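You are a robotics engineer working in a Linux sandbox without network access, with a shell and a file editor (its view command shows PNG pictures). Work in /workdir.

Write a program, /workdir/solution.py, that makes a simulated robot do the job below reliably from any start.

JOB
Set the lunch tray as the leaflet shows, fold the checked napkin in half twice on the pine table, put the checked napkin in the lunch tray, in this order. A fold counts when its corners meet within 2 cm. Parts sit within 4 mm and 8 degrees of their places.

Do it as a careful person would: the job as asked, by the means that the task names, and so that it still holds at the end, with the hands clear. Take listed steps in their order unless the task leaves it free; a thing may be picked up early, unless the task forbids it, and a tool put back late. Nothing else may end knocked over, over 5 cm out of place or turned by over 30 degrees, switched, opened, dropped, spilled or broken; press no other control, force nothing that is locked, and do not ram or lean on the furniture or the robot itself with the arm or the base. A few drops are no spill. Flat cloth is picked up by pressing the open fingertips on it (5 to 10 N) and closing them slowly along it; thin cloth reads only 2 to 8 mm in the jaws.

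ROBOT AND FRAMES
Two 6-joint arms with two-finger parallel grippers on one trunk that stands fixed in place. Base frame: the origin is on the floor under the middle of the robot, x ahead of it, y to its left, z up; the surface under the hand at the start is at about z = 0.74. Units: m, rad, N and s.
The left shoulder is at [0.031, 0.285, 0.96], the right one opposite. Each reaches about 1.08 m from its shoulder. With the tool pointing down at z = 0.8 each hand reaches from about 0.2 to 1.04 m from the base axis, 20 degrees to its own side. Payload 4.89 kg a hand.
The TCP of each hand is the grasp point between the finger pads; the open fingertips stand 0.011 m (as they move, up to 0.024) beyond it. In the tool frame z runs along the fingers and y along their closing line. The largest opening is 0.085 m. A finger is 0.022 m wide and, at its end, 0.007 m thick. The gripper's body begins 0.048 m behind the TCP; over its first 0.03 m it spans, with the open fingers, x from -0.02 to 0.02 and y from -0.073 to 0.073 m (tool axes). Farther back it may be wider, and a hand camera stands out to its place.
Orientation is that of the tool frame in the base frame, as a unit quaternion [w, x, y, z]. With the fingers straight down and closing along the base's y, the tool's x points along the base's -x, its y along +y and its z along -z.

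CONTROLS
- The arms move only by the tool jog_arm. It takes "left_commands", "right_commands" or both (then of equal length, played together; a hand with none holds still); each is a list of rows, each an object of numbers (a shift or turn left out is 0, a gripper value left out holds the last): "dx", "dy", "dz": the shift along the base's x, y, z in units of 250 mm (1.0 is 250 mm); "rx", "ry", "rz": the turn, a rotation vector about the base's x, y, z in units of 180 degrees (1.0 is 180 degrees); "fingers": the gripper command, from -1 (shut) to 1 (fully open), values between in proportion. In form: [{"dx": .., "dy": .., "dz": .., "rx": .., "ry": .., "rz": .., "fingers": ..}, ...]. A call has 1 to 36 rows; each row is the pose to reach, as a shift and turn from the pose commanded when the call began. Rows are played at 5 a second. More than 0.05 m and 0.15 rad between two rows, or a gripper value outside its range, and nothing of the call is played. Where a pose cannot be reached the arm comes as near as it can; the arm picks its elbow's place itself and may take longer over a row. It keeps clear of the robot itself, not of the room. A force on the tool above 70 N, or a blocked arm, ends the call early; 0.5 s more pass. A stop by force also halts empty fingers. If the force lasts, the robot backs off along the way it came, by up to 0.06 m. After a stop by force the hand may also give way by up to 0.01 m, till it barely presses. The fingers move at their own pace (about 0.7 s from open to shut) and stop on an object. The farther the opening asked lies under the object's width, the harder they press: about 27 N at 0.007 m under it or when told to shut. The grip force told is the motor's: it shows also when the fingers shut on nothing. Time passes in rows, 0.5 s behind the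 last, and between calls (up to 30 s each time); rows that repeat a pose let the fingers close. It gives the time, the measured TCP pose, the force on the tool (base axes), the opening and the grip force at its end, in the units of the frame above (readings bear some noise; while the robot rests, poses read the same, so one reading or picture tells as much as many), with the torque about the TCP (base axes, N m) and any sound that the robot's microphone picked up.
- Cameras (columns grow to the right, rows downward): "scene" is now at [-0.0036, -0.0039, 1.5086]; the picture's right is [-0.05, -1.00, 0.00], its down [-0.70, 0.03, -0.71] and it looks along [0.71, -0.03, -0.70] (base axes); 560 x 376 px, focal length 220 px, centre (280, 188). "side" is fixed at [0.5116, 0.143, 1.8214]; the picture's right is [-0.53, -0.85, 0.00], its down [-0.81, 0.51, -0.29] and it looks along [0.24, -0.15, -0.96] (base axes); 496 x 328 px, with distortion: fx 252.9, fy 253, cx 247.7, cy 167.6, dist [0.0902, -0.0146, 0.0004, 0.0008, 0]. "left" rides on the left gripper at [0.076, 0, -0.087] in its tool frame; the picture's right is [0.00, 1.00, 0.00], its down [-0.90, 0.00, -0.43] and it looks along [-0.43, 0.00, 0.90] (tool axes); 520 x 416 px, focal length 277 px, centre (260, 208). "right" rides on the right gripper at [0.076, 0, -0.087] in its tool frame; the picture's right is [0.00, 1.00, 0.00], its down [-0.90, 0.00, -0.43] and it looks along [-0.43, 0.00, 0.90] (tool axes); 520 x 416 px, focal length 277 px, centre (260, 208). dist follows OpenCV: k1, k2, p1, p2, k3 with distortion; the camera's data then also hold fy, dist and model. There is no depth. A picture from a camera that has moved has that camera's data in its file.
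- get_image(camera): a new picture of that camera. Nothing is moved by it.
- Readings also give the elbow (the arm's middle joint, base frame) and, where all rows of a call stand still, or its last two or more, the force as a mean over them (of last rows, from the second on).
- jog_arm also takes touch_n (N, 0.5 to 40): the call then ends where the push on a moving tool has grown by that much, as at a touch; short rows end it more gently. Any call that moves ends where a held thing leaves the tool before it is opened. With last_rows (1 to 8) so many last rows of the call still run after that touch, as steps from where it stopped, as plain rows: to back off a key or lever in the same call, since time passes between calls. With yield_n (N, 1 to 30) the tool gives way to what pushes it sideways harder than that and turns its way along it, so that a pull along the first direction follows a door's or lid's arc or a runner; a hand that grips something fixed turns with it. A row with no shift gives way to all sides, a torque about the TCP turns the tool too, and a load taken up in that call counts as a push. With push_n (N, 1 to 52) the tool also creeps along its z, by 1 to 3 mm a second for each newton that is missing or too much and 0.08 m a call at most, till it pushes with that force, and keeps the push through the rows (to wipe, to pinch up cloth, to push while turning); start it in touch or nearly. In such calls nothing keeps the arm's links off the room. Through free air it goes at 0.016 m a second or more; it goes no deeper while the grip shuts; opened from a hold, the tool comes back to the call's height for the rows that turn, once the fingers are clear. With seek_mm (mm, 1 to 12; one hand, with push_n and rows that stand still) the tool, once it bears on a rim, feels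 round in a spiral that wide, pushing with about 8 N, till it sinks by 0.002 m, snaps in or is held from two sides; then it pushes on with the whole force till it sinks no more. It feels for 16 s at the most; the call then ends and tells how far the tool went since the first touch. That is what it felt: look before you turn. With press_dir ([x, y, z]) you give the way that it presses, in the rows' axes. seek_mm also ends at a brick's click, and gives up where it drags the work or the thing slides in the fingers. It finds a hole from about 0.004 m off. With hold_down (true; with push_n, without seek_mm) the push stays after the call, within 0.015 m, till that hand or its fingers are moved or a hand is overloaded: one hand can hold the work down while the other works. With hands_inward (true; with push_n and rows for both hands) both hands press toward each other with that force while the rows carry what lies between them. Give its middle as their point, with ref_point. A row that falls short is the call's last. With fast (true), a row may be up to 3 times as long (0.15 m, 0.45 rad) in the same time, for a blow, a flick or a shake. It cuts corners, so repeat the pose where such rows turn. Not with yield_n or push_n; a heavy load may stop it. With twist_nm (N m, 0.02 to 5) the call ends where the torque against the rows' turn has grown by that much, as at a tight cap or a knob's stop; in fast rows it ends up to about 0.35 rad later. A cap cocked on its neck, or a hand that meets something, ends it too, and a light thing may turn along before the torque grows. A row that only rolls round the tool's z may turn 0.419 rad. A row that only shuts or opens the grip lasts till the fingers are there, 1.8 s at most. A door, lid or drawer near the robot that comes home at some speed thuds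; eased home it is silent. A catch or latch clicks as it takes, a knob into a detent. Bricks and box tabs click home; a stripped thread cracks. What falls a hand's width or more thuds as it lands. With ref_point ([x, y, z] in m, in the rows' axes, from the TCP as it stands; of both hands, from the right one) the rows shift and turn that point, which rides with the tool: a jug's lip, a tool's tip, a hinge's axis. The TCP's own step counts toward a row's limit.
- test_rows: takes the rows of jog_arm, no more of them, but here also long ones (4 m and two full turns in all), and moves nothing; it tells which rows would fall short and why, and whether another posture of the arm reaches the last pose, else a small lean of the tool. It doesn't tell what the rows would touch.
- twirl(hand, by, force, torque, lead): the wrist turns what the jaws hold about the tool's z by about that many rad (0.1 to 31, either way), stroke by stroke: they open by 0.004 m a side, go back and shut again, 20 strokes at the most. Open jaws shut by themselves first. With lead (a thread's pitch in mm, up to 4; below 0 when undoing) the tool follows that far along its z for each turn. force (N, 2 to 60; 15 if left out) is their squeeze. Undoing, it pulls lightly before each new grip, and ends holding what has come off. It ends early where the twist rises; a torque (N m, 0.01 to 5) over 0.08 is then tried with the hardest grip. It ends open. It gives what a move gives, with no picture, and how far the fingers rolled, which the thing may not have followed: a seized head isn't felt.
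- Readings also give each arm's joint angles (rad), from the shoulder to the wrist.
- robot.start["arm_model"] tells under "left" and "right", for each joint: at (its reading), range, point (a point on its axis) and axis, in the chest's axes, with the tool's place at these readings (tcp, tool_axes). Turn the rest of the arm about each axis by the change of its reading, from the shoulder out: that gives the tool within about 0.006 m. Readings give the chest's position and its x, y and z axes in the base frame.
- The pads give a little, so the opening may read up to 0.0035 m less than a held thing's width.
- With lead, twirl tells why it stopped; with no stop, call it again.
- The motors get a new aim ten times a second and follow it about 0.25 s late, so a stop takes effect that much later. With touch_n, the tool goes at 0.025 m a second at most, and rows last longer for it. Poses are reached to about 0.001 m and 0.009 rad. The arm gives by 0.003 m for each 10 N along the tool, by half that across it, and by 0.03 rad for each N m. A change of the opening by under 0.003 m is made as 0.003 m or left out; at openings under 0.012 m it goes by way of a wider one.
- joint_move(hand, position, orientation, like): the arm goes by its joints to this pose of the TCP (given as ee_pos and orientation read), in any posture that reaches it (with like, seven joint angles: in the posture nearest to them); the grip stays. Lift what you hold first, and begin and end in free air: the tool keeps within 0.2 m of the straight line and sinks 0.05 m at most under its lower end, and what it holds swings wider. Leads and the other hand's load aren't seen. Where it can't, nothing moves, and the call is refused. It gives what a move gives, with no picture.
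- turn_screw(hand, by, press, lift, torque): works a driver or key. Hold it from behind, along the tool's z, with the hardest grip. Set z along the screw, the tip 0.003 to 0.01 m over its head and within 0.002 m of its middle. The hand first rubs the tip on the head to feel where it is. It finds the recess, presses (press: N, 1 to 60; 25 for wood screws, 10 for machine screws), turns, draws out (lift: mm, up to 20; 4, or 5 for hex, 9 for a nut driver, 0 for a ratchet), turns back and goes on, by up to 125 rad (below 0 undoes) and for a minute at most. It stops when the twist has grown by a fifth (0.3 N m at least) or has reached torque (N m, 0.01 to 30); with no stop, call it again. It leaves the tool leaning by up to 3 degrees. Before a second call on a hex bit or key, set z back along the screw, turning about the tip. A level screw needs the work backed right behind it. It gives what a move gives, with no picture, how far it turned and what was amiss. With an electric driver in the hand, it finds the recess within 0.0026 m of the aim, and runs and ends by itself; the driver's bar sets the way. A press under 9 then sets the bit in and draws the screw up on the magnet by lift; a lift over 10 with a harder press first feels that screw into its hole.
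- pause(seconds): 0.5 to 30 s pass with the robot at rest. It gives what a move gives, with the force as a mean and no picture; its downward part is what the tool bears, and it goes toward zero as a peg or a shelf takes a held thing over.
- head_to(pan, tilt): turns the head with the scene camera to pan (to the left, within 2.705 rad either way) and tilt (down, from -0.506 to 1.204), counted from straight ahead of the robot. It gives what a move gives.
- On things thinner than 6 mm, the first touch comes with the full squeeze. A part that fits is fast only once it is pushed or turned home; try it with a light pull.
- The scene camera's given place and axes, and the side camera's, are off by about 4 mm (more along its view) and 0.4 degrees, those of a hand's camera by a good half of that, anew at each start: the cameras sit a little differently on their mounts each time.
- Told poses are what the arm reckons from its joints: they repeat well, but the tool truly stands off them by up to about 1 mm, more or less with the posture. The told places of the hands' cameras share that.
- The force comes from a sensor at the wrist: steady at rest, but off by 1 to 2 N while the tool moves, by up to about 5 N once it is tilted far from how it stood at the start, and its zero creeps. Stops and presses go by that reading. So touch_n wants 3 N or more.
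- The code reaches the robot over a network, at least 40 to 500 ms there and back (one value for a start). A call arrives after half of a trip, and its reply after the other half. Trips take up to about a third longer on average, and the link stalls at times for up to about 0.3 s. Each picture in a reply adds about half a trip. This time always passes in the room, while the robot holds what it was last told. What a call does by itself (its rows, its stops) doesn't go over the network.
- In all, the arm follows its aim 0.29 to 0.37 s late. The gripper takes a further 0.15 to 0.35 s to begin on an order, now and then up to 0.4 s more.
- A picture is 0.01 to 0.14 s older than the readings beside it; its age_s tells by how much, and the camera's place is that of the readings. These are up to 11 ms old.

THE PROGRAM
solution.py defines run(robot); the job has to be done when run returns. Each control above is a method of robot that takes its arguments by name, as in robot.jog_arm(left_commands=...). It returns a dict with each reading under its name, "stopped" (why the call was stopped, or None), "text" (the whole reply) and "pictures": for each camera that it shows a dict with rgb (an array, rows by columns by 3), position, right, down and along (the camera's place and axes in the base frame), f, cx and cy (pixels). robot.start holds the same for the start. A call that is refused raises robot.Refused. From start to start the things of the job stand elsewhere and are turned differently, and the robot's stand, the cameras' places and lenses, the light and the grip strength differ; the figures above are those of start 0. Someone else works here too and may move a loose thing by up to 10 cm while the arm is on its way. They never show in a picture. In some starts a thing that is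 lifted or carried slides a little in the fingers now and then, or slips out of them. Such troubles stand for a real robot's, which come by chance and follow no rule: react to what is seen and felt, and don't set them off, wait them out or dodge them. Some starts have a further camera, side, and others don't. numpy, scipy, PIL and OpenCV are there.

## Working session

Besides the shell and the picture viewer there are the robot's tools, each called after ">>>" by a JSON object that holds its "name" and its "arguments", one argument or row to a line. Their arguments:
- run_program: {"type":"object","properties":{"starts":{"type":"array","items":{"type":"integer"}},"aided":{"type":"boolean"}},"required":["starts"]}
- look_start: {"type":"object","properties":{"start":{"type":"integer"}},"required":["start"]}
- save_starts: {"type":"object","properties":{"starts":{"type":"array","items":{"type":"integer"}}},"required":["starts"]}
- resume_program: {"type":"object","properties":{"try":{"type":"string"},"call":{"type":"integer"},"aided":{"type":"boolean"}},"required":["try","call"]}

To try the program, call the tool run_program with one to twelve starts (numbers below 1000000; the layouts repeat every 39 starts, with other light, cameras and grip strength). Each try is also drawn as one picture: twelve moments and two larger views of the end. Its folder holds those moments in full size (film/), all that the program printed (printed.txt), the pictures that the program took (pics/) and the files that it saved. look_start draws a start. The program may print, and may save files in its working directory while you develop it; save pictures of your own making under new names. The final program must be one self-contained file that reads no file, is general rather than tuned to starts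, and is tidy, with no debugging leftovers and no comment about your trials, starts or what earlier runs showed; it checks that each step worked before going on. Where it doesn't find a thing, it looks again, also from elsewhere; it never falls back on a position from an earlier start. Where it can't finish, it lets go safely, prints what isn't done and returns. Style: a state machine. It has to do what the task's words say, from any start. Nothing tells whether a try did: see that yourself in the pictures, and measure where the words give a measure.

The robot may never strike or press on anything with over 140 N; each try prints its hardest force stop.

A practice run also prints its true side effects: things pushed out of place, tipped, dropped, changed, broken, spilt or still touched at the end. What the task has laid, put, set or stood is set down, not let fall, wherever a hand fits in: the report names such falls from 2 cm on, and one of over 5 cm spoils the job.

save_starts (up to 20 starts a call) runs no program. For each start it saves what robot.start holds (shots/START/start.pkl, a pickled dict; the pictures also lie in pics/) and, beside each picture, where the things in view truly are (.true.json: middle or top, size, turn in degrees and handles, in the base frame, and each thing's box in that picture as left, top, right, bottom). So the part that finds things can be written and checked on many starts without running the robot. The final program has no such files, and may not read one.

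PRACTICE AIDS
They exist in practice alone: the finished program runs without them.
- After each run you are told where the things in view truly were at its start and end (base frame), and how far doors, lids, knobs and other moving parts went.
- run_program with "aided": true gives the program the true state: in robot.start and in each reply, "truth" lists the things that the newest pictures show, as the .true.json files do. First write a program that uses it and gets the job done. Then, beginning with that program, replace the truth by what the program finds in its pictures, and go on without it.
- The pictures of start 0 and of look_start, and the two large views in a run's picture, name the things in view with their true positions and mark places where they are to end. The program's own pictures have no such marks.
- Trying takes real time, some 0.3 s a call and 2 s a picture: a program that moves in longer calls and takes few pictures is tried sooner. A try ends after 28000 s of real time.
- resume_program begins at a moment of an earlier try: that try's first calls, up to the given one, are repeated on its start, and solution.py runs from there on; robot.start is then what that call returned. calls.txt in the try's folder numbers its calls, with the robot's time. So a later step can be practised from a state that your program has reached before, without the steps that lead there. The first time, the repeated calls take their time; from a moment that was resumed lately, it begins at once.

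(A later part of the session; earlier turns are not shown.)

```bash
cd /workdir && cat src/b_see.py
```

```text
# ------------------------------------------------------------------ vision

CONVINCING = {"red": 0.5, "white": 0.58, "clear": 0.38, "green": 0.44, "black": 0.48, "fallen": 0.4}


def ramp(values, low, high):
    """0 at `low`, 1 at `high`, in proportion between them."""
    return np.clip((values - low) / (high - low), 0, 1).astype(np.float32)


def pine_colour(picture):
    """The colour of the table top, against which all other colours are judged."""
    rgb = cv2.blur(picture["rgb"].astype(np.float32), (3, 3)) + 4
    red, green, blue = rgb.transpose(2, 0, 1)
    wood = (green > 0.68 * red) & (green < 0.92 * red) & (blue < 0.75 * green) & (red > 70)
    return np.median(rgb[wood] if wood.sum() > 2000 else rgb.reshape(-1, 3), axis=0)


class Grid:
    """A level raster; rows run along x and columns along y."""

    def __init__(self, low, high, step):
        self.step = step
        self.xy = np.stack(np.meshgrid(np.arange(low[0], high[0], step),
                                       np.arange(low[1], high[1], step), indexing="ij"), axis=-1)

    @classmethod
    def around(cls, point, reach, step):
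        return cls(np.subtract(point[:2], reach), np.add(point[:2], reach), step)

    def points(self, height):
        return np.dstack([self.xy, np.full(self.xy.shape[:2], TABLE + height)])

    def peak(self, score):
        index = np.unravel_index(np.argmax(score), score.shape)
        return at_height(self.xy[index], 0), float(score[index])

    def polar(self, radius):
        """Distance and direction of each cell of a kernel that covers this radius."""
        reach = int(radius / self.step) + 1
        x, y = np.mgrid[-reach:reach + 1, -reach:reach + 1] * self.step
        return np.hypot(x, y), np.arctan2(y, x)


def correlate(image, kernel):
    return cv2.filter2D(image.astype(np.float32), -1, kernel.astype(np.float32),
                        borderType=cv2.BORDER_CONSTANT)


class View:
    """A hand camera's picture, with the hand itself masked out."""

    def __init__(self, picture, gap, pine, mount):
        self.picture = picture
        self.rgb = ((picture["rgb"].astype(np.float32) + 4) / pine).astype(np.float32)
        self.centre = np.array([picture["cx"], picture["cy"]]) - 0.5
        self.free = self.clear_of_hand(gap)
        self.remount(mount)

    def remount(self, mount):
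        """Correct the told place of the camera by a shift and a turn on its mount."""
        axes = np.column_stack([self.picture[key] for key in ("right", "down", "along")])
        self.origin = self.picture["position"] + axes @ mount[:3]
        self.axes = axes @ Rotation.from_rotvec(mount[3:]).as_matrix()

    def clear_of_hand(self, gap):
        free = np.ones(self.rgb.shape[:2], np.uint8)
        tip = 0.0255 - 1.75 * gap ** 2
        for side in (1, -1):
            def section(z, inner, outer, half):
                return [(x, side * y, z) for x in (-half, half) for y in (inner, outer)]
            heel = section(tip - 0.034, gap / 2 - 0.001, gap / 2 + 0.014, 0.013)
            pad = section(tip + 0.001, gap / 2 - 0.001, gap / 2 + 0.008, 0.012) + heel
            link = section(-0.055, 0.01 + gap / 5, 0.05 + gap / 3, 0.021) + heel
            palm = section(-0.05, 0, 0.07, 0.022) + section(-0.075, 0, 0.07, 0.027)
            for corners in (pad, link, palm):
                pixels = self.pixels((np.array(corners) - CAMERA_AT) @ CAMERA_AXES)
                cv2.fillConvexPoly(free, cv2.convexHull(pixels.round().astype(np.int32)), 0)
        return cv2.erode(free, np.ones((3, 3), np.uint8)).astype(np.float32)

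    def hide(self, part, foot):
        """Leave out what a part with its foot at this point covers."""
        ring = (part.radius + 0.001) * circle(16) + foot
        outline = self.project(np.vstack([ring, ring + part.height * Z]))
        cv2.fillConvexPoly(self.free, cv2.convexHull(outline.clip(-3000, 3000).astype(np.int32)), 0)

    def pixels(self, local):
        return self.centre + self.picture["f"] * local[..., :2] / np.maximum(local[..., 2:], 1e-3)

    def project(self, points):
        return self.pixels((points - self.origin) @ self.axes)

    def unproject(self, pixels, height):
        rays = np.concatenate([(pixels - self.centre) / self.picture["f"],
                               np.ones(pixels.shape[:-1] + (1,))], axis=-1) @ self.axes.T
        return self.origin + rays * (TABLE + height - self.origin[2]) / rays[..., 2:]

    def sample(self, points):
        """The colours at a 2-d array of points, and whether each point is in sight."""
        where = self.project(points).astype(np.float32)
        rgb = cv2.remap(self.rgb, where, None, cv2.INTER_CUBIC, borderMode=cv2.BORDER_REPLICATE)
        seen = cv2.remap(self.free, where, None, cv2.INTER_NEAREST, borderValue=0)
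        return np.maximum(rgb, 0.02), seen

    def trace(self, points, normals, reach, dark_line=False):
        """How far along its normal the edge at each point lies, and how clear it is."""
        offsets = np.linspace(-reach, reach, 41)
        lines = points[:, None] + offsets[:, None] * normals[:, None]
        rgb, seen = self.sample(lines)
        per_pixel = 41 / np.linalg.norm(self.project(lines[:, -1]) - self.project(lines[:, 0]), axis=1)
        rgb = cv2.GaussianBlur(np.sqrt(rgb), (0, 1), 0.6 * float(np.median(per_pixel)))
        slope = np.gradient(rgb, axis=1) * per_pixel[:, None, None]
        if dark_line:
            strength = np.gradient(slope[..., 0], axis=1) * per_pixel[:, None]
        else:
            strength = np.linalg.norm(slope, axis=2)
        best = np.argmax((strength * np.exp(-0.5 * (offsets / reach) ** 2))[:, 1:-1], axis=1) + 1
        before, peak, after = (strength[np.arange(len(best)), best + k] for k in (-1, 0, 1))
        fine = np.clip(0.5 * (before - after) / np.minimum(before - 2 * peak + after, -1e-9), -1, 1)
        return offsets[best] + fine * reach / 20, ramp(peak, 0.012, 0.05) * seen.min(axis=1)


def likeness(rgb, colour):
    """How well each pixel fits the named colour, from 0 to 1."""
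    red, green, blue = np.moveaxis(np.log(rgb), -1, 0)
    redness, yellowness = red - green + 0.2, green - blue + 0.36
    grey = ramp(np.abs(redness), 0.12, 0.07) * ramp(np.abs(yellowness), 0.17, 0.09)
    return {
        "red": lambda: ramp(redness, 0.2, 0.35) * ramp(yellowness, 0.18, 0.11),
        "white": lambda: grey * ramp(green, -0.2, 0.05),
        "pale": lambda: ramp(green, 0.0, 0.2),
        "black": lambda: grey * ramp(green, -0.1, -0.5),
        "green": lambda: ramp(redness, 0.02, -0.12) * ramp(yellowness, 0.15, 0.3),
        "gold": lambda: ramp(redness, -0.08, 0.0) * ramp(yellowness, 0.2, 0.4),
        "pine": lambda: ramp(yellowness, 0.14, 0.22) * ramp(np.abs(redness - 0.19), 0.09, 0.05),
        "walnut": lambda: ramp(redness, 0.19, 0.25) * ramp(yellowness, 0.08, 0.14) * ramp(green, -0.1, -0.3),
    }[colour]()


def slopes(image):
    """The image's gradient as complex numbers; squared, they do not tell which side is the brighter."""
    along_x, along_y = np.gradient(cv2.GaussianBlur(image, (0, 0), 0.7), axis=(0, 1))
    return along_x + 1j * along_y


def edge_field(rgb, seen):
    """For each cell, how clear an edge is there (0 to 1), at twice the angle of its normal."""
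    squares = slopes(np.sqrt(rgb)) ** 2
    return squares.sum(axis=2) * seen / (np.abs(squares).sum(axis=2) + 0.03 ** 2)


def outline_evidence(edges, outline):
    """For each cell, the share of an outline round it, given as an edge field, that shows."""
    shown = correlate(edges.real, outline.real) + correlate(edges.imag, outline.imag)
    return np.maximum(shown, 0) / np.abs(outline).sum()


def dark_lines(rgb):
    return ramp(cv2.morphologyEx(np.log(rgb[..., 0]), cv2.MORPH_BLACKHAT, np.ones((5, 5), np.uint8)), 0.1, 0.35)


def share(image, patch):
    """For each cell, the mean of the image over this patch round it."""
    return np.maximum(correlate(image, patch / patch.sum()), 0)


class Tray:
    """Where the tray lies."""

    def __init__(self, centre, yaw):
        self.centre, self.yaw = at_height(centre, 0), yaw

    def point(self, local, height=0.0):
        return self.centre + turn(Z, self.yaw) @ [local[0], local[1], height]

    def local(self, points):
        return (points[..., :2] - self.centre[:2]) @ turn(Z, self.yaw)[:2, :2]

    def ground(self, points, part):
        """The heights on which this part would rest at these points."""
        local, overlap = self.local(points), part.radius / 2
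        outside = (np.abs(local) - TRAY_HALF).max(axis=-1)
        on_block = (local[..., 0] > TRAY_INNER[0] - overlap) | (local[..., 1] < TRAY_INNER[1] + overlap)
        in_pocket = np.any([np.linalg.norm(local - (x, y), axis=-1) < radius - part.radius + 0.004
                            for x, y, radius in (other.pocket for other in PARTS) if radius > part.radius], axis=0)
        return np.select([outside > overlap, in_pocket, on_block, outside > -0.008 - overlap],
                         [0, TRAY_FLOOR, TRAY_TOP, TRAY_WALL], TRAY_FLOOR)

    def outline(self, empty):
        """Points and outward normals of the top edges: the outer sides first, then the inner ones."""
        (far, left), (inner_x, inner_y) = TRAY_HALF, TRAY_INNER
        points, normals = [], []
        for start, end, normal in (((far, -left), (far, left), X), ((-far, -left), (far, -left), -Y),
                                   ((inner_x, inner_y), (inner_x, left), -X),
                                   ((-far, inner_y), (inner_x, inner_y), Y)):
            points.append(np.linspace([*start, 0], [*end, 0], 32)[2:-2])
            normals.append(np.tile(normal, (28, 1)))
        for part in empty:
            points.append(np.array([*part.pocket[:2], 0]) + part.pocket[2] * circle(40))
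            normals.append(-circle(40))
        rotation = turn(Z, self.yaw)
        return np.vstack(points) @ rotation.T + self.centre + TRAY_TOP * Z, np.vstack(normals) @ rotation.T

    def trace(self, view, empty, reach):
        """The outline with its offsets in this view; outer edges count only where their wall is hidden."""
        points, normals = self.outline(empty)
        offsets, clear = view.trace(points, normals, reach)
        clear[:56] *= (((view.origin - points) * normals).sum(axis=1) < 0)[:56]
        return points, normals, offsets, clear

    def fitted(self, view, empty, reaches=(0.006, 0.003, 0.002)):
        """The tray that fits the edges in this view best, and the share of them that agree."""
        tray, agreeing = self, 0.0
        for reach in reaches:
            points, normals, offsets, clear = tray.trace(view, empty, reach)
            if clear.sum() < 25:
                return self, 0.0
            lever = np.cross(points - tray.centre, normals)[:, 2]
            step, residual = robust_solve(np.column_stack([normals[:, :2], lever]), offsets, reach / 5, clear)
            tray = Tray(tray.centre[:2] + step[:2], tray.yaw + step[2])
            agreeing = clear[np.abs(residual) < 0.0007].sum() / clear.sum()
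        return tray, agreeing


def search_tray(view, empty):
    """Find the tray anywhere on the table; None if it does not show."""
    grid = Grid((0.35, -0.75), (1.25, 0.45), 0.003)
    rgb, seen = view.sample(grid.points(TRAY_TOP))
    wood = (likeness(rgb, "walnut") - likeness(rgb, "pine")) * seen
    distance, angle = grid.polar(0.22)
    best = (0.0, None)
    for yaw in np.arange(-0.4, 0.41, 0.05):
        beyond = np.maximum(np.abs(distance * np.cos(angle - yaw)) - TRAY_HALF[0],
                            np.abs(distance * np.sin(angle - yaw)) - TRAY_HALF[1])
        inside, outside = (beyond < 0) & (beyond > -0.025), (beyond > 0) & (beyond < 0.025)
        centre, score = grid.peak(correlate(wood, inside / inside.sum() - outside / outside.sum()))
        if score > best[0]:
            best = (score, Tray(centre, yaw))
    if best[0] < 0.5:
        return None
    tray, agreeing = best[1].fitted(view, empty, (0.012, 0.008, 0.005, 0.003))
    return tray if agreeing > 0.4 else None


def calibrate(views, tray):
    """The camera's error on its mount that makes all views of the empty tray agree."""
    marks = []
    for view in views:
        fit, agreeing = tray.fitted(view, PARTS, (0.01, 0.006, 0.003))
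        points, normals, offsets, clear = fit.trace(view, PARTS, 0.003)
        marks.append((view.project(points + offsets[:, None] * normals), clear * (agreeing > 0.4)))

    def misfit(values):
        points, normals = Tray(values[6:8], values[8]).outline(PARTS)
        for view in views:
            view.remount(values[:6])
        return np.concatenate([((view.unproject(pixels, TRAY_TOP) - points) * normals).sum(axis=1)
                               for view, (pixels, _) in zip(views, marks)])

    def cost(values, weights):
        return np.r_[misfit(values) * weights / 0.003, values[:3] / 0.002, values[3:6] / 0.004]

    guess = np.r_[np.zeros(6), tray.centre[:2], tray.yaw]
    for width in (0.005, 0.002, 0.001, 0.001):
        weights = np.concatenate([clear for _, clear in marks]) / (1 + (misfit(guess) / width) ** 2)
        guess = least_squares(cost, guess, args=(weights,), x_scale=0.001).x
    misfit(guess)
    return guess[:6], Tray(guess[6:8], guess[8])


def part_evidence(view, part, grid, foot):
    """For each cell, how much it looks as if the part stood there, and how well that shows."""
    height, radius = part.rim
    rgb, seen = view.sample(grid.points(foot + height))
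    distance, angle = grid.polar(radius + 0.008)
    ring, disc = np.exp(-0.5 * ((distance - radius) / 0.0012) ** 2), distance < 0.8 * radius
    in_sight = share(seen, ring)
    rim = outline_evidence(edge_field(rgb, seen), ring * np.exp(2j * angle)) / np.maximum(in_sight, 0.6)
    if part.colour == "clear":
        colour = share(dark_lines(rgb) * seen, np.abs(distance - radius) < 0.0012) / np.maximum(in_sight, 0.6)
    elif part.colour == "green":
        cap = share(likeness(rgb, "gold") * seen, disc)
        rgb, seen = view.sample(grid.points(foot + 0.08))
        colour = cap * ramp(share(likeness(rgb, "green") * seen, distance < 0.021), 0.03, 0.25)
    else:
        match = likeness(rgb, part.colour) * seen
        around = (distance > radius + 0.003) & (distance < radius + 0.008)
        colour = share(match, disc) * ramp(share(match, around), 0.8, 0.3)
    return np.sqrt(rim * colour), ramp(in_sight, 0.5, 0.9)


def search_part(views, part, grid, tray, allowed=True):
    """The foot of the upright part by all these views together; None if it does not show."""
    ground = tray.ground(grid.xy, part)
    best, found = CONVINCING[part.colour], None
    for level in np.unique(ground):
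        evidence = [part_evidence(view, part, grid, level) for view in views]
        score = sum(score * sight for score, sight in evidence) / (sum(sight for _, sight in evidence) + 0.2)
        place, top = grid.peak(score * (allowed & (ground == level)))
        if top > best:
            best, found = top, at_height(place, level)
    return found


def fallen_evidence(view, part, grid, level):
    """For one heading of its top after another, how much each cell looks like the middle of the fallen part."""
    ends, radii, colours = zip(*part.bands)
    rgb, seen = view.sample(grid.points(level + part.radius))
    edges, matches = edge_field(rgb, seen), {"clear": dark_lines(rgb) * seen}
    rgb, seen = view.sample(grid.points(level + 1.8 * part.radius))
    matches.update({colour: likeness(rgb, colour) * seen for colour in set(colours) - {"clear", None}})
    distance, angle = grid.polar(part.height / 2 + 0.016)
    for direction in np.radians(np.arange(0, 360, 5)):
        along, across = part.height / 2 + distance * np.cos(angle - direction), distance * np.sin(angle - direction)
        inside = np.interp(along, ends, radii) - np.abs(across)
        body = ramp(np.minimum(inside, np.minimum(along, part.height - along)), -grid.step / 2, grid.step / 2)
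        strips = [inside > 0.005]
        if part.colour == "clear":          # glass shows only as a dark line down each side
            strips = [(np.abs(inside - 0.002) < 0.002) & (side * across > 0) for side in (1, -1)]
        fits = [share(matches[colour], strip & (along > start) & (along < end))
                for start, end, colour in zip((0, *ends), ends, colours) if colour for strip in strips]
        yield direction, np.sqrt(outline_evidence(edges, slopes(body) ** 2) * np.prod(fits, axis=0) ** (1 / len(fits)))


def search_fallen(view, part, grid, tray, allowed):
    """The point under the middle of the part and the heading of its top, if it looks fallen rather than upright."""
    ground = tray.ground(grid.xy, part)
    upright = sum(part_evidence(view, part, grid, level)[0] * (ground == level) for level in np.unique(ground))
    upright = cv2.dilate(upright, np.ones((31, 31)))
    best, found = CONVINCING["fallen"], None
    for level in np.unique(ground):
        for direction, score in fallen_evidence(view, part, grid, level):
            place, top = grid.peak(score * (allowed & (ground == level) & (score > upright)))
            if top > best:
                best, found = top, (at_height(place, level), direction)
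    return found


def measure_part(view, part, foot):
    """Fit the part's rim near `foot` (a point under it): the foot, the error of size, the share that fits."""
    height, radius = part.rim
    foot, swell, agreeing = np.array(foot), 0.0, 0.0
    normals = circle(72)
    shown = np.ones(72)
    if height < part.height:            # a dome: towards the camera its body hides the outline
        towards = (view.origin - foot) * [1, 1, 0]
        shown = normals @ towards < 0.45 * np.linalg.norm(towards)
    for reach in (0.005, 0.003, 0.002):
        points = foot + height * Z + (radius + swell) * normals
        offsets, clear = view.trace(points, normals, reach, dark_line=part.colour == "clear")
        clear = clear * shown
        if clear.sum() < 10:
            return foot, swell, 0.0
        step, residual = robust_solve(np.column_stack([normals[:, :2], np.ones(72)]), offsets, reach / 6, clear)
        foot[:2] += step[:2]
        swell += step[2]
        agreeing = clear[np.abs(residual) < 0.0005].sum() / shown.sum()
    return foot, swell, agreeing


def table_region(views, grid):
    """The cells of the grid that lie on the pine table."""
    wood = np.zeros(grid.xy.shape[:2], bool)
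    for view in views:
        rgb, seen = view.sample(grid.points(0))
        wood |= np.maximum(likeness(rgb, "pine"), likeness(rgb, "walnut")) * seen > 0.5
    wood = cv2.morphologyEx(wood.astype(np.uint8), cv2.MORPH_OPEN, np.ones((5, 5), np.uint8))
    region = np.zeros_like(wood)
    patches = cv2.findContours(wood, cv2.RETR_EXTERNAL, cv2.CHAIN_APPROX_SIMPLE)[0]
    if patches:
        cv2.fillConvexPoly(region, cv2.convexHull(max(patches, key=cv2.contourArea)), 1)
    return region > 0


def near_edge(views):
    """The x of the table's near edge, from the views that look down on it from above the table."""
    grid = Grid((0.3, -0.6), (0.85, 0.5), 0.001)
    found = []
    for view in views:
        rgb, seen = view.sample(grid.points(0))
        wood = cv2.blur(likeness(rgb, "pine") * seen, (1, 3))
        step = correlate(wood - (1 - wood) * seen, np.r_[-np.ones(15), 0, np.ones(15)][:, None] / 30)
        edge = grid.xy[step.argmax(axis=0), 0, 0][step.max(axis=0) > 0.85]
        found += list(edge[edge < view.origin[0] - 0.02])
    if len(found) < 50:
        raise Unfinished("the table's edge was not found")
    return float(np.median(found)) + grid.step


def cloth_mask(view, grid):
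    """The cells of a millimetre grid that show checked cloth, and those in sight."""
    rgb, seen = view.sample(grid.points(0.002))
    red, green, blue = np.moveaxis(np.log(cv2.blur(rgb, (3, 3))), -1, 0)
    undyed = (green - blue < -0.2) & (seen > 0)
    checks = cv2.morphologyEx((undyed & (red - green > 0.06)).astype(np.uint8), cv2.MORPH_OPEN, np.ones((5, 5)))
    near_checks = cv2.dilate(checks, cv2.getStructuringElement(cv2.MORPH_ELLIPSE, (45, 45))) > 0
    cloth = (undyed & near_checks & ((red - green > -0.02) | (green > -0.25))).astype(np.uint8)
    for operation in (cv2.MORPH_CLOSE, cv2.MORPH_OPEN):
        cloth = cv2.morphologyEx(cloth, operation, np.ones((5, 5)))
    return cloth, seen


def napkin_outline(view, edge):
    """Points round as much of the checked napkin as lies beyond the table's edge; None if it does not show."""
    grid = Grid((edge + 0.003, -0.45), (edge + 0.65, 0.75), 0.001)
    patches = cv2.findContours(cloth_mask(view, grid)[0], cv2.RETR_EXTERNAL, cv2.CHAIN_APPROX_NONE)[0]
    largest = max(patches, key=cv2.contourArea, default=None)
    if largest is None or cv2.contourArea(largest) < 4000:
        return None
    return grid.points(0)[largest[:, 0, 1], largest[:, 0, 0]]


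class Sheet:
    """The napkin's outline, taken as a four-cornered sheet."""

    def __init__(self, outline):
        flat = (1000 * outline[:, :2]).astype(np.float32)
        box = cv2.minAreaRect(flat)
        yaw = (np.radians(box[2]) + np.pi / 4) % (np.pi / 2) - np.pi / 4
        corners = []
        for diagonal in (heading(yaw + np.pi * k / 4) for k in (3, 5, 7, 1)):
            out = outline @ diagonal
            tip = outline[out > out.max() - 0.008].mean(axis=0)
            corners.append(tip + (0.5 * (out.max() - tip @ diagonal) + 0.003) * diagonal)
        self.corners = near_left, near_right, far_right, far_left = np.array(corners)
        self.centre = self.corners.mean(axis=0)
        self.near, self.far = (near_left + near_right) / 2, (far_left + far_right) / 2
        self.yaw = np.arctan2(*(self.far - self.near)[1::-1])
        self.length = np.linalg.norm(self.far - self.near)
        self.width = np.linalg.norm(near_left + far_left - near_right - far_right) / 2
        self.filled = cv2.contourArea(flat) / (box[1][0] * box[1][1])

    def folds(self):
        """How often the napkin is folded in half, judged by its size; None if it fits no neat fold."""
        for count, (length, width) in enumerate(np.array([(1, 1), (1, 0.5), (0.5, 0.5)]) * NAPKIN_SIDE):
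            if -0.07 < self.length - length < 0.02 and abs(self.width - width) < 0.02 and self.filled > 0.82:
                return count
        return None

    def still_there(self, view):
        """Whether the cloth still covers the table in what this view shows of its place."""
        grid = Grid.around(self.centre, 0.25, 0.001)
        rgb, seen = view.sample(grid.points(0.002))
        place = np.zeros(seen.shape, np.uint8)
        cv2.fillConvexPoly(place, ((self.corners[:, :2] - grid.xy[0, 0]) / grid.step)[:, ::-1].astype(np.int32), 1)
        inner = cv2.erode(place, np.ones((21, 21))) > 0
        return (likeness(cv2.blur(rgb, (5, 5)), "pine") * seen)[inner].sum() < 300


def far_end(outline):
    """The middle of the far end of a strip that runs away from the robot."""
    end = outline[outline[:, 0] > outline[:, 0].max() - 0.05]
    middle = (end[:, 1].min() + end[:, 1].max()) / 2
    aside = np.abs(end[:, 1] - middle)
    x = np.median(end[aside < 0.06, 0])
    sides = end[(aside > 0.06) & (end[:, 0] < x - 0.008), 1]
    return at_height((x, (np.median(sides[sides < middle]) + np.median(sides[sides > middle])) / 2), 0)
```

```bash
cd /workdir && cat src/e_cloth.py; cat dev/wrap.py dev/drop.py; cat dev/rel.py dev/r.sh; ls runs | tail -5
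```

```text
    # ---- folding the napkin

    def sight_napkin(self, near, height):
        """Look until the whole napkin shows in the middle of the picture; gives the last view."""
        self.travel(LEFT_PARKED, FULL_GAP, "left")
        elsewhere = [self.tray.point(offset) for offset in ((-0.1, 0.35), (0.1, 0.5), (-0.1, 0.6), (-0.1, 0))]
        for _ in range(8):
            view = self.look_from(sighting(near, height))
            outline = napkin_outline(view, self.edge)
            if outline is None and not elsewhere:
                break
            if outline is None:
                near, height = elsewhere.pop(0), 0.54
                continue
            self.sheet = Sheet(outline)
            if np.linalg.norm(self.sheet.centre - at_height(near, 0)) < 0.05:
                return view
            near = self.sheet.centre
        raise Unfinished("the napkin was not found")

    def glide(self, keys, half=GRIP_HALF, step=0.016, alike=False):
        """Move both hands, at a fixed spacing, through keys of (x, y, direction, height, lean)."""
        way = [np.array(keys[0])]
        for key in map(np.array, keys[1:]):
            count = int(np.linalg.norm((key - way[-1]) * [1, 1, 0.17, 1, 0.14]) / step) + 2
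            way += list(np.linspace(way[-1], key, count)[1:])
        pairs = [pair(key, key[2], half, *key[3:], alike) for key in way]
        while pairs and not self.arms.together(pairs):
            misses = [max(np.linalg.norm((poses[hand] - self.arms.aim[hand])[:3]) for hand in HANDS) for poses in pairs]
            if self.arms.reading["stopped"] or min(misses) > 0.04:
                raise Unfinished("the hands were held up at the napkin")
            pairs = pairs[np.argmin(misses) + 2:]       # cut the corner that the arms do not reach

    def bring_hands(self, poses, gap):
        """Take both hands to these poses; False if the napkin has been moved meanwhile."""
        self.travel(poses["right"], gap)
        return self.sheet.still_there(self.look()) and self.travel(poses["left"], gap, "left")

    def holds_cloth(self):
        return all(0.0007 < self.arms.gap(hand) < 0.015 for hand in HANDS)

    def let_go(self, gap, comb=0.0):
        """Open both hands and lift them off the cloth; with `comb` they stroke its held end flat."""
        self.arms.fingers(HANDS, gap)
        self.arms.nudge(HANDS, comb * X + 0.03 * Z, step=0.008)
        self.arms.nudge(HANDS, 0.1 * Z - 1.2 * comb * X)

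    def find_napkin(self):
        """See how the napkin lies, and so whether the last fold is good and what comes next."""
        if self.sheet is None:
            self.expected = self.tray.point((-0.03, 0.37))
        self.sight_napkin(self.expected, (0.54, 0.46, 0.38)[self.folds or 0])
        sheet, self.expected, self.folds = self.sheet, self.sheet.centre, self.sheet.folds()
        if self.folds is None:
            raise Unfinished("the napkin lies neither flat nor neatly folded")
        if self.folds == 0:
            upright = pair(sheet.centre, sheet.yaw, PINCH_HALF, 0.05, alike=True)
            return State.DRAW_NAPKIN if any(pose[4:].any() for pose in upright.values()) else State.FIRST_FOLD
        overhang = self.edge + NAPKIN_SIDE / self.folds - sheet.corners[2:, 0].max()
        ready = (0.0, 0.017)[self.folds - 1] < overhang < 0.027 and abs(sheet.yaw) < 0.1
        if self.folds == 1:
            return State.SECOND_FOLD if ready else State.DRAW_NAPKIN
        return State.CARRY_NAPKIN if ready and self.napkin_turned else State.TURN_NAPKIN

    def slide(self, paths):
        """Press the open fingertips on the cloth, take it along these paths and lift off."""
        pressing = {"push_n": 3.5, "press_dir": [0, 0, -1]}
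        self.arms.move({hand: path[:1] for hand, path in paths.items()})
        self.arms.play({hand: path[:1] * 8 for hand, path in paths.items()}, **pressing)
        self.arms.play({hand: [np.r_[pose[:2], self.arms.aim[hand][2], pose[3:]] for pose in path + path[-1:]]
                        for hand, path in paths.items()}, **pressing)
        self.arms.nudge(paths, 0.1 * Z, step=0.015)
        self.arms.take_bearings()

    def draw_napkin(self):
        """Slide the napkin by its near end: when flat to where both hands reach, else over the table's edge."""
        sheet = self.sheet
        half = sheet.width / 2 - 0.03
        hem = sheet.near + 0.035 * heading(sheet.yaw)
        start = pair(hem, sheet.yaw, half, 0.006, alike=half > 0.1)
        if not self.bring_hands({hand: shifted(pose, 0.09 * Z) for hand, pose in start.items()}, 0.02):
            return State.FIND_NAPKIN
        goal = at_height((self.edge + 0.035 + (-OVERHANG if self.folds else 0.02),
                          self.tray.point(TRAY_HALF)[1] + sheet.width / 2 + (0.05 if self.folds else 0.03)), 0)
        paths = {hand: [] for hand in HANDS}
        for share in np.linspace(0, 1, 13):
            yaw = sheet.yaw * (1 - share)
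            for hand, pose in start.items():
                tip = hem + share * (goal - hem) + SIDE[hand] * half * heading(yaw + np.pi / 2) + 0.006 * Z
                paths[hand].append(pose_with(FINGERTIP, tip, pose[3] + yaw - sheet.yaw, *pose[4:]))
        self.slide(paths)
        self.expected = goal + (sheet.length / 2 - 0.035) * X
        return State.FIND_NAPKIN

    def first_fold(self):
        """Pinch both ends of the napkin's midline, lift till the halves hang together, and lay them down.

        The strip is laid beside the tray, with one end just over the table's edge.
        """
        centre, yaw = self.sheet.centre, self.sheet.yaw + MIDLINE_SKEW
        down = pair(centre, yaw, PINCH_HALF, 0.006, alike=True)
        if not self.bring_hands({hand: shifted(pose, 0.095 * Z) for hand, pose in down.items()}, 0.035):
            return State.FIND_NAPKIN
        self.arms.together([down])
        gaps = [0.035] * 4 + list(np.linspace(0.03, 0, 7)) + [0]
        self.arms.play({hand: [down[hand]] * len(gaps) for hand in HANDS}, gaps, push_n=7, press_dir=[0, 0, -1])
        if not self.holds_cloth():
            self.let_go(0.035)
            self.arms.take_bearings()
            return State.FIND_NAPKIN
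        x = self.edge + NAPKIN_SIDE / 2
        for y in self.tray.point(TRAY_HALF)[1] + np.arange(0.04, 0.2, 0.01):
            if abs(pair((x + 0.005, y), -np.pi / 2, PINCH_HALF, 0.01, -0.25, True)["left"][4]) < 0.2:
                break
        laying = [(x + inward, y + aside, -np.pi / 2, height, lean) for inward, aside, height, lean in (
            (0.005, 0.21, 0.19, 0), (0.005, 0.21, 0.155, 0), (0.005, 0.15, 0.132, 0), (0.005, 0.09, 0.077, -0.1),
            (0.005, 0.01, 0.007, -0.25), (-OVERHANG, 0, 0.007, -0.25))]
        self.glide([(*centre[:2], yaw, 0.002, 0), (*centre[:2], yaw, 0.19, 0), laying[0]], PINCH_HALF, alike=True)
        self.arms.take_bearings()
        self.glide(laying, PINCH_HALF, alike=True)
        self.let_go(0.025)
        self.expected, self.folds = at_height((x, y + 0.08), 0), 1
        return State.FIND_NAPKIN

    def take_at_edge(self, y, sweep):
        """Grip what overhangs the table's edge by its faces; gives the key at which it is held, or None.

        The lower fingers lift the overhang.  With `sweep` the upper ones draw more cloth into the jaws.
        """
        opening = 0.06
        held = np.array([self.edge + 0.002, y, 0, 0.001, LEAN])
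        lifted = held + opening / 2 * np.array([np.cos(LEAN), 0, 0, np.sin(LEAN), 0])
        ready = lifted - [0.002, 0, 0, 0.026, 0]
        over = (ready[0] - 0.02, y, 0, 0.12, 0.3)
        if not self.bring_hands(pair(over, 0, GRIP_HALF + 0.02, *over[3:]), opening):
            return None
        way_in = [over, (ready[0] - 0.042, y, 0, 0.05, LEAN), ready - [0.042, 0, 0, 0, 0], ready]
        self.glide(way_in, step=0.02)
        start = ready if sweep else lifted
        if not sweep:
            self.glide([ready, start], step=0.005)
        shares = np.minimum(np.arange(1, 12) / 8, 1)
        pairs = [pair(key, 0, GRIP_HALF, *key[3:]) for key in start + shares[:, None] * (held - start)]
        paths, gaps = {hand: [poses[hand] for poses in pairs] for hand in HANDS}, list(opening * (1 - shares))
        self.arms.play(paths, gaps)
        if self.holds_cloth():
            return held
        self.arms.play({hand: path[::-1] for hand, path in paths.items()}, gaps[::-1])
        self.glide([start, *way_in[::-1]], step=0.01)
        return None

    def strip_end(self):
        """Where the far end of the held strip lies."""
        outline = napkin_outline(self.look(), self.edge)
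        if outline is None:
            raise Unfinished("the far end of the napkin does not show")
        return far_end(outline)

    def second_fold(self):
        """Take the strip's near end, draw the strip back and lay that end on the far one."""
        held = self.take_at_edge(self.sheet.near[1], sweep=True)
        if held is None:
            return State.FIND_NAPKIN
        slack = held + [0.065, 0, 0, 0.09, -0.3]
        self.glide([held, slack])
        in_jaws = NAPKIN_SIDE - (self.strip_end()[0] + 0.006 - held[0])
        top = np.array([self.edge - 0.015, held[1], 0, 0.167, 0.1])
        self.glide([slack, top])
        end = self.strip_end()
        x, aside = end[0] - in_jaws - 0.002, end[1] + 0.002 - held[1]
        self.glide([top, (x - 0.09, held[1] + 0.4 * aside, 0, 0.122, 0),
                    (x - 0.03, held[1] + 0.8 * aside, 0, 0.057, -0.18), (x, held[1] + aside, 0, 0.011, -0.25)],
                   step=0.012)
        self.let_go(0.02, comb=0.025)
        self.expected, self.folds = end - 0.08 * X, 2
        return State.FIND_NAPKIN

    def turn_napkin(self):
        """Slide the folded napkin round on the table till its open end overhangs the edge.

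        Its four corners can then be carried in one grip, and so stay together.
        """
        sheet, half = self.sheet, NAPKIN_SIDE / 4
        self.update_tray()
        y = self.tray.point(TRAY_HALF)[1] + 0.14

        def pressing(point, yaw):
            return np.array([*point[:2], TABLE + 0.019, 0.75 * np.pi + yaw, 0, 0])

        if self.napkin_turned:
            path = [pressing(sheet.corners[2] - turn(Z, sheet.yaw) @ [half, -half, 0], sheet.yaw)]
        else:
            start = pressing(sheet.corners[3] - turn(Z, sheet.yaw) @ [half, half, 0], sheet.yaw + np.pi)
            clear = pressing((self.edge + 0.125, y), sheet.yaw + np.pi)
            path = [*np.linspace(start, clear, 5), *np.linspace(clear, pressing(clear, 0), 25)[1:]]
        goal = pressing((self.edge + half - 0.023, y - 0.03), 0)
        path += list(np.linspace(path[-1], goal, 7)[1:])
        self.travel(shifted(path[0], 0.09 * Z), FULL_GAP, "left")
        self.slide({"left": path})
        self.expected, self.napkin_turned = goal[:3], True
        return State.FIND_NAPKIN

    def carry_napkin(self):
        """Take the folded napkin by its open end and lay it in the compartment, spine first."""
        self.update_tray()
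        held = self.take_at_edge(self.sheet.near[1], sweep=False)
        if held is None:
            return State.FIND_NAPKIN
        hang = self.sheet.far[0] - held[0] + TRAY_FLOOR
        laying = [(*self.tray.point(NAPKIN_PLACE + (beyond, 0))[:2], self.tray.yaw, height, 0.5)
                  for beyond, height in ((0.075, 0.19), (0.075, hang - 0.01), (0.05, hang - 0.03), (-0.05, 0.018))]
        self.glide([held, (held[0] + 0.06, held[1], 0, 0.19, 0.3), laying[0]])
        self.glide(laying)
        self.let_go(0.02, comb=-0.018)
        return State.CHECK_NAPKIN

    def check_napkin(self):
        """See that the napkin lies folded in its compartment."""
        place = self.tray.point(NAPKIN_PLACE)
        self.sight_napkin(place, 0.36)
        sheet = self.sheet
        if np.linalg.norm(sheet.centre - place) > 0.04 or max(sheet.length, sheet.width) > 0.195 or sheet.filled < 0.75:
            raise Unfinished("the napkin does not lie folded in the tray")
        self.napkin_placed = True
        return State.CHECK_TRAY


# ---- development logging
import json as _json, traceback as _tb, builtins as _bi
np.set_printoptions(precision=4,suppress=True,linewidth=200)
_log=open('log.txt','w')
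def print(*a): _bi.print(*a,file=_log,flush=True)
_SH=[]; TRUTH={}; TUNE={}
class _Robot:
    def __init__(s,r): s.r=r; s.start=r.start; s.Refused=r.Refused; s.last=r.start; s.n=0; s.note(r.start)
    def note(s,rep):
        for t in rep.get('truth') or []: TRUTH[t['name']+('_top' if 'top' in t else '')]=t
    def jog_arm(s,**k):
        rep=s.last=s.r.jog_arm(**k); s.n+=1
        snd=[l for l in rep['text'].split('\n') if 'sound' in l or 'heard' in l]
        print('  #%d t%.0f'%(s.n,rep['t']),*['%s%d %s F%s g%.4f'%(h[0],len(k[h+'_commands']),rep[h+'_ee_pos'],rep[h+'_wrist_force'],rep[h+'_finger_gap']) for h in HANDS if h+'_commands' in k],{a:b for a,b in k.items() if 'comm' not in a} or '',('STOP '+rep['stopped'][:90]) if rep['stopped'] else '',*snd); s.note(rep); _nap()
        return rep
    def get_image(s,camera):
        rep=s.r.get_image(camera=camera); s.n+=1; s.note(rep)
        _SH.append(dict(tag=_ST[0],cam=camera,truth=rep.get('truth'),pos=s.last['right_ee_pos'],quat=s.last['right_orientation'],gap=s.last['right_finger_gap'],n=s.n)); _json.dump(_SH,open('shots.json','w'))
        print('  #%d picture'%s.n,camera); _nap(); return rep
    def __getattr__(s,n):
        def f(**k): s.n+=1; return getattr(s.r,n)(**k)
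        return f
_ST=['']; _LN=[None]
def _nap(tag='      nap',force=False):
    if not ('NAPKIN' in _ST[0] or 'FOLD' in _ST[0]) or 'checked napkin' not in TRUTH: return
    C=np.array(TRUTH['checked napkin']['own_corners']); e=TRUTH['pine table_top']['top'][0]-0.36
    if not force and _LN[0] is not None and np.abs(C-_LN[0]).max()<0.0015: return
    _LN[0]=C
    print(tag,' '.join('(%d %d %d)'%tuple(np.round(1000*(c-[e,0,0.74]))) for c in C),'spread %.0f'%(1000*max(np.linalg.norm(p-q) for p in C for q in C)))
import pickle as _pk, base64 as _b64
_KEPT=[]; _RESUME=None
def _plain(v):
    if isinstance(v,(Tray,Sheet)): return ('OBJ',type(v).__name__,v.__dict__)
    if isinstance(v,Part): return ('PART',v.name)
    if isinstance(v,dict): return {_plain(k):_plain(x) for k,x in v.items()}
    if isinstance(v,list): return [_plain(x) for x in v]
    return v
def _unplain(v):
    if isinstance(v,tuple) and v and isinstance(v[0],str):
        if v[0]=='OBJ': o=object.__new__(globals()[v[1]]); o.__dict__.update(v[2]); return o
        if v[0]=='PART': return next(p for p in PARTS if p.name==v[1])
    if isinstance(v,dict): return {_unplain(k):_unplain(x) for k,x in v.items()}
    if isinstance(v,list): return [_unplain(x) for x in v]
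    return v
def _keep(job,n):
    _KEPT.append(dict(n=job.robot.n,state=n,aim=job.arms.aim.copy(),truth=dict(TRUTH),tune=dict(TUNE),job={k:_plain(v) for k,v in job.__dict__.items() if k not in ('robot','arms','visits')}))
    _pk.dump(_KEPT,open('kept.pkl','wb'))
_survey=Job.survey
def _resumed(self):
    if not _RESUME: return _survey(self)
    k=_pk.loads(_b64.b64decode(_RESUME)); self.__dict__.update(_unplain(k['job'])); self.arms.aim=k['aim']; self.robot.n=k['n']
    for a,b in k['truth'].items(): TRUTH.setdefault(a,b)
    for a,b in k['tune'].items(): TUNE.setdefault(a,b)
    return State[k['state']]
Job.survey=_resumed
def _state(n,f):
    def g(self):
        _ST[0]=n+' '+(self.part.name if self.part else ''); print('STATE',_ST[0]); _keep(self,n); r=f(self); _nap('RESULT '+n,True); return r
    return g
for _s in State:
    if hasattr(Job,_s.name.lower()): setattr(Job,_s.name.lower(),_state(_s.name,getattr(Job,_s.name.lower())))
def _short(v):
    if isinstance(v,Tray): return 'Tray(%s %.4f)'%(v.centre[:2],v.yaw)
    if isinstance(v,Sheet): return 'Sheet(%s L%.4f W%.4f yaw%.3f fill%.2f)'%((v.corners[:,:2]*1000).round().astype(int).tolist(),v.length,v.width,v.yaw,v.filled)
    if isinstance(v,(tuple,list)): return ' '.join(map(_short,v))
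    if isinstance(v,(float,np.floating)): return '%.4f'%v
    return getattr(v,'name',None) or str(v).replace('\n','')
def _spy(f):
    def g(*a,**k):
        r=f(*a,**k); print('   ',f.__name__,_short(r)); return r
    return g
for _n in ('measure_part','search_part','calibrate','search_tray','search_fallen','near_edge','far_end'):
    if _n in globals(): globals()[_n]=_spy(globals()[_n])
Tray.fitted=_spy(Tray.fitted); Job.held_foot=_spy(Job.held_foot); Sheet.still_there=_spy(Sheet.still_there); Job.in_pocket=_spy(Job.in_pocket)
_play=Arms.play
def _play2(self,paths,*a,**k):
    r=_play(self,paths,*a,**k)
    if not r and not self.reading['stopped']: print('   SHORT',*[(h,self.measured(h)-p[-1]) for h,p in paths.items()],[l for l in self.reading['text'].split('\n') if len(l)>70])
    return r
Arms.play=_play2
_sn=Job.sight_napkin
def _sn2(self,*a):
    r=_sn(self,*a); print('    sheet',_short(self.sheet),self.sheet.folds()); return r
Job.sight_napkin=_sn2
_run=run; VARIANTS={}; IDS={}
def run(robot):
    TUNE.update(VARIANTS.get(IDS.get(tuple(robot.start['left_ee_pos'])),{})); print('TUNE',TUNE)
    try: _run(_Robot(robot))
    except Exception: print('CRASH',_tb.format_exc())
    print('END')

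# ---- development: let each part go somewhere along its way, to see how it lands
import random as _rnd
_DROPPED=set()
def _drop_seat(self):
    part=self.part
    if part.name in _DROPPED or not TUNE.get('drop',True): return _seat0(self)
    _DROPPED.add(part.name)
    _rnd.seed(int(1e4*self.robot.start['left_ee_pos'][0])*10+PARTS.index(part))
    got={}
    mv=self.arms.move
    def grab(ways,gap=None,step=0.04,**o):
        got['way']=ways['right']; return True
    self.arms.move=grab; self.carry(shifted(self.seat_pose,-0.055*heading(self.seat_pose[3]))); self.arms.move=mv
    path=[self.arms.aim['right']]
    for g in got['way']:
        a=path[-1]; n=int(max(np.linalg.norm((g-a)[:3])/0.025,np.abs(g-a)[3:].sum()/0.14)+0.999)
        path+=list(np.linspace(a,g,n+1)[1:])
    path=path[1:]
    loc=np.array([self.tray.local(p[:3]+axes_of(p)@PAD) for p in path]); out=(np.abs(loc)-TRAY_HALF).max(axis=1)
    k=int(np.argmax(out<0))
    if k==0: return _seat0(self)
    # the exact crossing, give or take
    t=np.clip((out[k-1]-_rnd.uniform(*TUNE.get('off',(0.003,0.012) if PARTS.index(part)>1 else (-0.012,0.01))))/(out[k-1]-out[k]),-1,1.5)
    path=path[:k]+[path[k-1]+t*(path[k]-path[k-1])]
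    self.arms.play({'right':path+[path[-1]]})
    self.arms.fingers(RIGHT,part.grip[1]+0.008)
    self.arms.fingers(RIGHT,0.0,rows=1) if False else None
    print('DROPPED',part.name,self.tray.local(self.arms.aim['right']))
    r=self.lost_part()
    if TUNE.get('gather',False):
        last=self.feet[part]
        for point,h in ((last[:2]-[0.06,0],0.4),(last[:2]-[0.04,0],0.3)):
            self.look_from(camera_over(point,h))
        t=TRUTH[part.name]; print('LANDED',part.name,t['centre'],t['tilt'],t['yaw'],self.tray.local(np.array(t['centre'])))
        if True:
            self.seated.append(part); self.feet[part]=at_height(t['centre'],0)-0.0*Z; self.tray_checked=True
            return State.NEXT_PART
    self.look(); t=TRUTH[part.name]; print('LANDED',part.name,t['centre'],t['tilt'],t['yaw'],self.tray.local(np.array(t['centre'])))
    return r
_seat0=Job.seat_part; Job.seat_part=_drop_seat
def _end(self): return State.DONE
Job.find_napkin=_end
import sys,re,glob,json,numpy as np
def naps(l): return np.array([list(map(int,t.split())) for t in re.findall(r'\(([-\d ]+)\)',l)])
AB=dict(SURVEY='',NEXT_PART='',FIND_PART='F',PICK_PART='P',RAISE_PART='R',SEAT_PART='s',CHECK_PART='c',PUT_BACK='B',FIND_NAPKIN='n',DRAW_NAPKIN='D',FIRST_FOLD='1',SECOND_FOLD='2',CARRY_NAPKIN='C',CHECK_NAPKIN='k',CHECK_TRAY='T',TURN_NAPKIN='U')
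for d in sorted(sum((glob.glob('runs/%s_*'%r) for r in sys.argv[1:]),[])):
    L=open(d+'/log.txt').read().split('\n'); s=''; seq=''; bad=''
    for i,l in enumerate(L):
        m=re.match(r'STATE (\w+) ?(\w*)',l)
        if m: seq+=' ' if m[1]=='NEXT_PART' else AB.get(m[1],'<'+m[1]+'>')
        m=re.match(r'RESULT (FIRST|SECOND|TURN|CARRY)',l)
        if m:
            C=naps(l)
            if m[1]=='FIRST': s+=' F n%d,%d 0-3(%d %d) 1-2(%d %d)'%(C[1,0],C[2,0],*(C[0]-C[3])[:2],*(C[1]-C[2])[:2])
            else: s+=' |%s x%d '%(m[1][0],C[0,0])+''.join('(%d %d)'%tuple((C[k]-C[0])[:2]) for k in (1,2,3))+' z%d =%s'%(C[:,2].max(),l.split()[-1])
        if re.search(r' l11 .* r11 ',l) and seq[-1] in '2C' and float(re.findall(r'g(0\.\d+)',l)[0])<0.018 and 'l11' in l and abs(eval(re.findall(r'l11 (\[[^]]*\])',l)[0])[2]-0.762)<0.008: s+=' g%s'%'/'.join(str(int(x)) for x in re.findall(r'g0\.(\d+)',l))
        if re.search('Stopped:|CRASH|Error',l) or 'STOP' in l and 'touch_n' not in l: bad+='\n      !! '+re.sub(r'F?\[[^]]*\]','',l)[:170]
    print(d[5:].replace('start',''),L[0][5:] if L[0].startswith('TUNE') and len(L[0])>8 else '',seq+('\n    '+s if s else '')+bad)
date; for d in runs/$1_*; do echo == $d $(grep -h TUNE $d/log.txt | cut -c6-); grep -E "${2:-REL|Stopped|CRASH|Error|SHORT|STOP}" $d/log.txt | cut -c1-${3:-160}; done
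046_start0
046_start1
046_start6
046_start8
047_start1
```

```bash
cd /workdir && cat mk.sh && sh mk.sh dev/wrap.py dev/drop.py && python3 -c "import ast;ast.parse(open('solution.py').read())"
```

```text
cd /workdir; cat src/*.py "$@" > solution.py; python3 -c "import ast;ast.parse(open('solution.py').read())"; date
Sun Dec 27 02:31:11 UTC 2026
```

>>> {"name": "run_program", "arguments": {
  "starts": [0,1,6,8],
  "aided": true
}}

```text
start 0: the program ran to its end; ended at 476 s after 220 calls; force stops 0; side effects: none; picture: runs/048_start0/film.png
truly, at the start (base frame, m): olive jar middle [0.708, -0.302, 0.766], turned -108.0 degrees; tiramisu jar middle [0.801, -0.424, 0.771], turned -95.0 degrees; small glass middle [0.858, -0.503, 0.777], turned -84.0 degrees; lemonade bottle middle [0.932, -0.455, 0.809], turned 72.0 degrees; salt cellar middle [0.689, -0.113, 0.768], turned 22.0 degrees; pepper pot middle [0.69, -0.42, 0.768], turned -117.0 degrees; checked napkin middle [0.838, 0.133, 0.74], its own corners [[0.683, 0.311, 0.741], [0.663, -0.012, 0.741], [0.985, -0.039, 0.741], [1.005, 0.284, 0.741]], 100% lying open; pine table top [0.992, -0.02, 0.74], turned -90.0 degrees; lunch tray top [0.863, -0.223, 0.746], turned -90.0 degrees; lunch tray middle [0.894, -0.245, 0.754], turned -90.0 degrees
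truly, at the end (base frame, m): olive jar middle [0.998, -0.152, 0.772], turned 124.0 degrees; tiramisu jar middle [0.999, -0.212, 0.777], turned 3.0 degrees; small glass middle [0.999, -0.275, 0.783], turned 47.0 degrees; lemonade bottle middle [0.998, -0.338, 0.815], turned -156.0 degrees; salt cellar middle [0.9, -0.348, 0.774], turned -88.0 degrees; pepper pot middle [0.82, -0.349, 0.774], turned 172.0 degrees; checked napkin middle [0.838, 0.133, 0.74], its own corners [[0.683, 0.311, 0.741], [0.663, -0.012, 0.741], [0.985, -0.039, 0.741], [1.005, 0.284, 0.741]], 100% lying open; pine table top [0.992, -0.02, 0.74], turned -90.0 degrees; lunch tray top [0.863, -0.223, 0.746], turned -90.0 degrees; lunch tray middle [0.894, -0.245, 0.754], turned -90.0 degrees

start 1: the program ran to its end; ended at 396 s after 190 calls; force stops 0; side effects: none; picture: runs/048_start1/film.png
truly, at the start (base frame, m): olive jar middle [0.554, -0.02, 0.766], turned -29.0 degrees; tiramisu jar middle [0.531, 0.063, 0.771], turned 170.0 degrees; small glass middle [0.855, -0.295, 0.777], turned 55.0 degrees; lemonade bottle middle [0.617, -0.249, 0.809], turned 132.0 degrees; salt cellar middle [0.57, -0.083, 0.768], turned 156.0 degrees; pepper pot middle [0.534, -0.156, 0.768], turned 136.0 degrees; checked napkin middle [0.714, 0.37, 0.74], its own corners [[0.578, 0.563, 0.741], [0.525, 0.244, 0.741], [0.843, 0.185, 0.741], [0.895, 0.504, 0.741]], 100% lying open; pine table top [0.842, 0.18, 0.74], turned -90.0 degrees; lunch tray top [0.713, -0.023, 0.746], turned -90.0 degrees; lunch tray middle [0.744, -0.045, 0.754], turned -90.0 degrees
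truly, at the end (base frame, m): olive jar middle [0.85, 0.049, 0.772], turned -62.0 degrees; tiramisu jar middle [0.849, -0.013, 0.777], turned 79.0 degrees; small glass middle [0.848, -0.076, 0.783], turned -81.0 degrees; lemonade bottle middle [0.543, -0.344, 0.809], turned -88.0 degrees; salt cellar middle [0.57, -0.083, 0.768], turned 156.0 degrees; pepper pot middle [0.534, -0.156, 0.768], turned 136.0 degrees; checked napkin middle [0.714, 0.37, 0.74], its own corners [[0.578, 0.563, 0.741], [0.525, 0.244, 0.741], [0.843, 0.185, 0.741], [0.895, 0.504, 0.741]], 100% lying open; pine table top [0.842, 0.18, 0.74], turned -90.0 degrees; lunch tray top [0.713, -0.023, 0.746], turned -90.0 degrees

start 6: the program ran to its end; ended at 479 s after 232 calls; force stops 0; side effects: none; picture: runs/048_start6/film.png
truly, at the start (base frame, m): olive jar middle [0.689, -0.285, 0.766], turned -69.0 degrees; tiramisu jar middle [0.698, -0.13, 0.771], turned -162.0 degrees; small glass middle [0.704, -0.372, 0.777], turned -97.0 degrees; lemonade bottle middle [1.004, -0.46, 0.809], turned 180.0 degrees; salt cellar middle [0.878, -0.46, 0.768], turned 176.0 degrees; pepper pot middle [0.69, -0.464, 0.768], turned -78.0 degrees; checked napkin middle [0.842, 0.132, 0.74], its own corners [[0.652, 0.272, 0.741], [0.701, -0.047, 0.741], [1.021, -0.005, 0.741], [0.972, 0.315, 0.741]], 100% lying open; pine table top [0.992, -0.02, 0.74], turned -90.0 degrees; lunch tray top [0.863, -0.223, 0.746], turned -90.0 degrees; lunch tray middle [0.894, -0.245, 0.754], turned -90.0 degrees
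truly, at the end (base frame, m): olive jar middle [0.999, -0.15, 0.772], turned -105.0 degrees; tiramisu jar middle [0.999, -0.212, 0.777], turned 107.0 degrees; small glass middle [1.0, -0.276, 0.783], turned 174.0 degrees; lemonade bottle middle [0.999, -0.339, 0.815], turned -71.0 degrees; salt cellar middle [0.899, -0.35, 0.774], turned -49.0 degrees; pepper pot middle [0.819, -0.349, 0.774], turned 126.0 degrees; checked napkin middle [0.842, 0.132, 0.74], its own corners [[0.652, 0.272, 0.741], [0.701, -0.047, 0.741], [1.021, -0.005, 0.741], [0.972, 0.315, 0.741]], 100% lying open; pine table top [0.992, -0.02, 0.74], turned -90.0 degrees; lunch tray top [0.863, -0.223, 0.746], turned -90.0 degrees; lunch tray middle [0.894, -0.245, 0.754], turned -90.0 degrees

start 8: the program ran to its end; ended at 424 s after 210 calls; force stops 0; side effects: none; picture: runs/048_start8/film.png
truly, at the start (base frame, m): olive jar middle [0.845, -0.286, 0.766], turned 148.0 degrees; tiramisu jar middle [0.658, -0.001, 0.771], turned -97.0 degrees; small glass middle [0.692, -0.254, 0.777], turned 95.0 degrees; lemonade bottle middle [0.729, -0.342, 0.809], turned -99.0 degrees; salt cellar middle [0.943, -0.252, 0.768], turned -84.0 degrees; pepper pot middle [0.605, -0.19, 0.768], turned 132.0 degrees; checked napkin middle [0.783, 0.3, 0.74], its own corners [[0.617, 0.468, 0.741], [0.617, 0.145, 0.741], [0.939, 0.139, 0.741], [0.939, 0.462, 0.741]], 100% lying open; pine table top [0.942, 0.18, 0.74], turned -90.0 degrees; lunch tray top [0.813, -0.023, 0.746], turned -90.0 degrees; lunch tray middle [0.844, -0.045, 0.754], turned -90.0 degrees
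truly, at the end (base frame, m): olive jar middle [0.949, 0.048, 0.772], turned 145.0 degrees; tiramisu jar middle [0.949, -0.012, 0.777], turned -52.0 degrees; small glass middle [0.949, -0.075, 0.783], turned -66.0 degrees; lemonade bottle middle [0.948, -0.138, 0.815], turned 34.0 degrees; salt cellar middle [0.85, -0.149, 0.774], turned -96.0 degrees; pepper pot middle [0.77, -0.149, 0.774], turned -122.0 degrees; checked napkin middle [0.783, 0.3, 0.74], its own corners [[0.617, 0.468, 0.741], [0.617, 0.145, 0.741], [0.939, 0.139, 0.741], [0.939, 0.462, 0.741]], 100% lying open; pine table top [0.942, 0.18, 0.74], turned -90.0 degrees; lunch tray top [0.813, -0.023, 0.746], turned -90.0 degrees; lunch tray middle [0.844, -0.045, 0.754], turned -90.0 degrees
```

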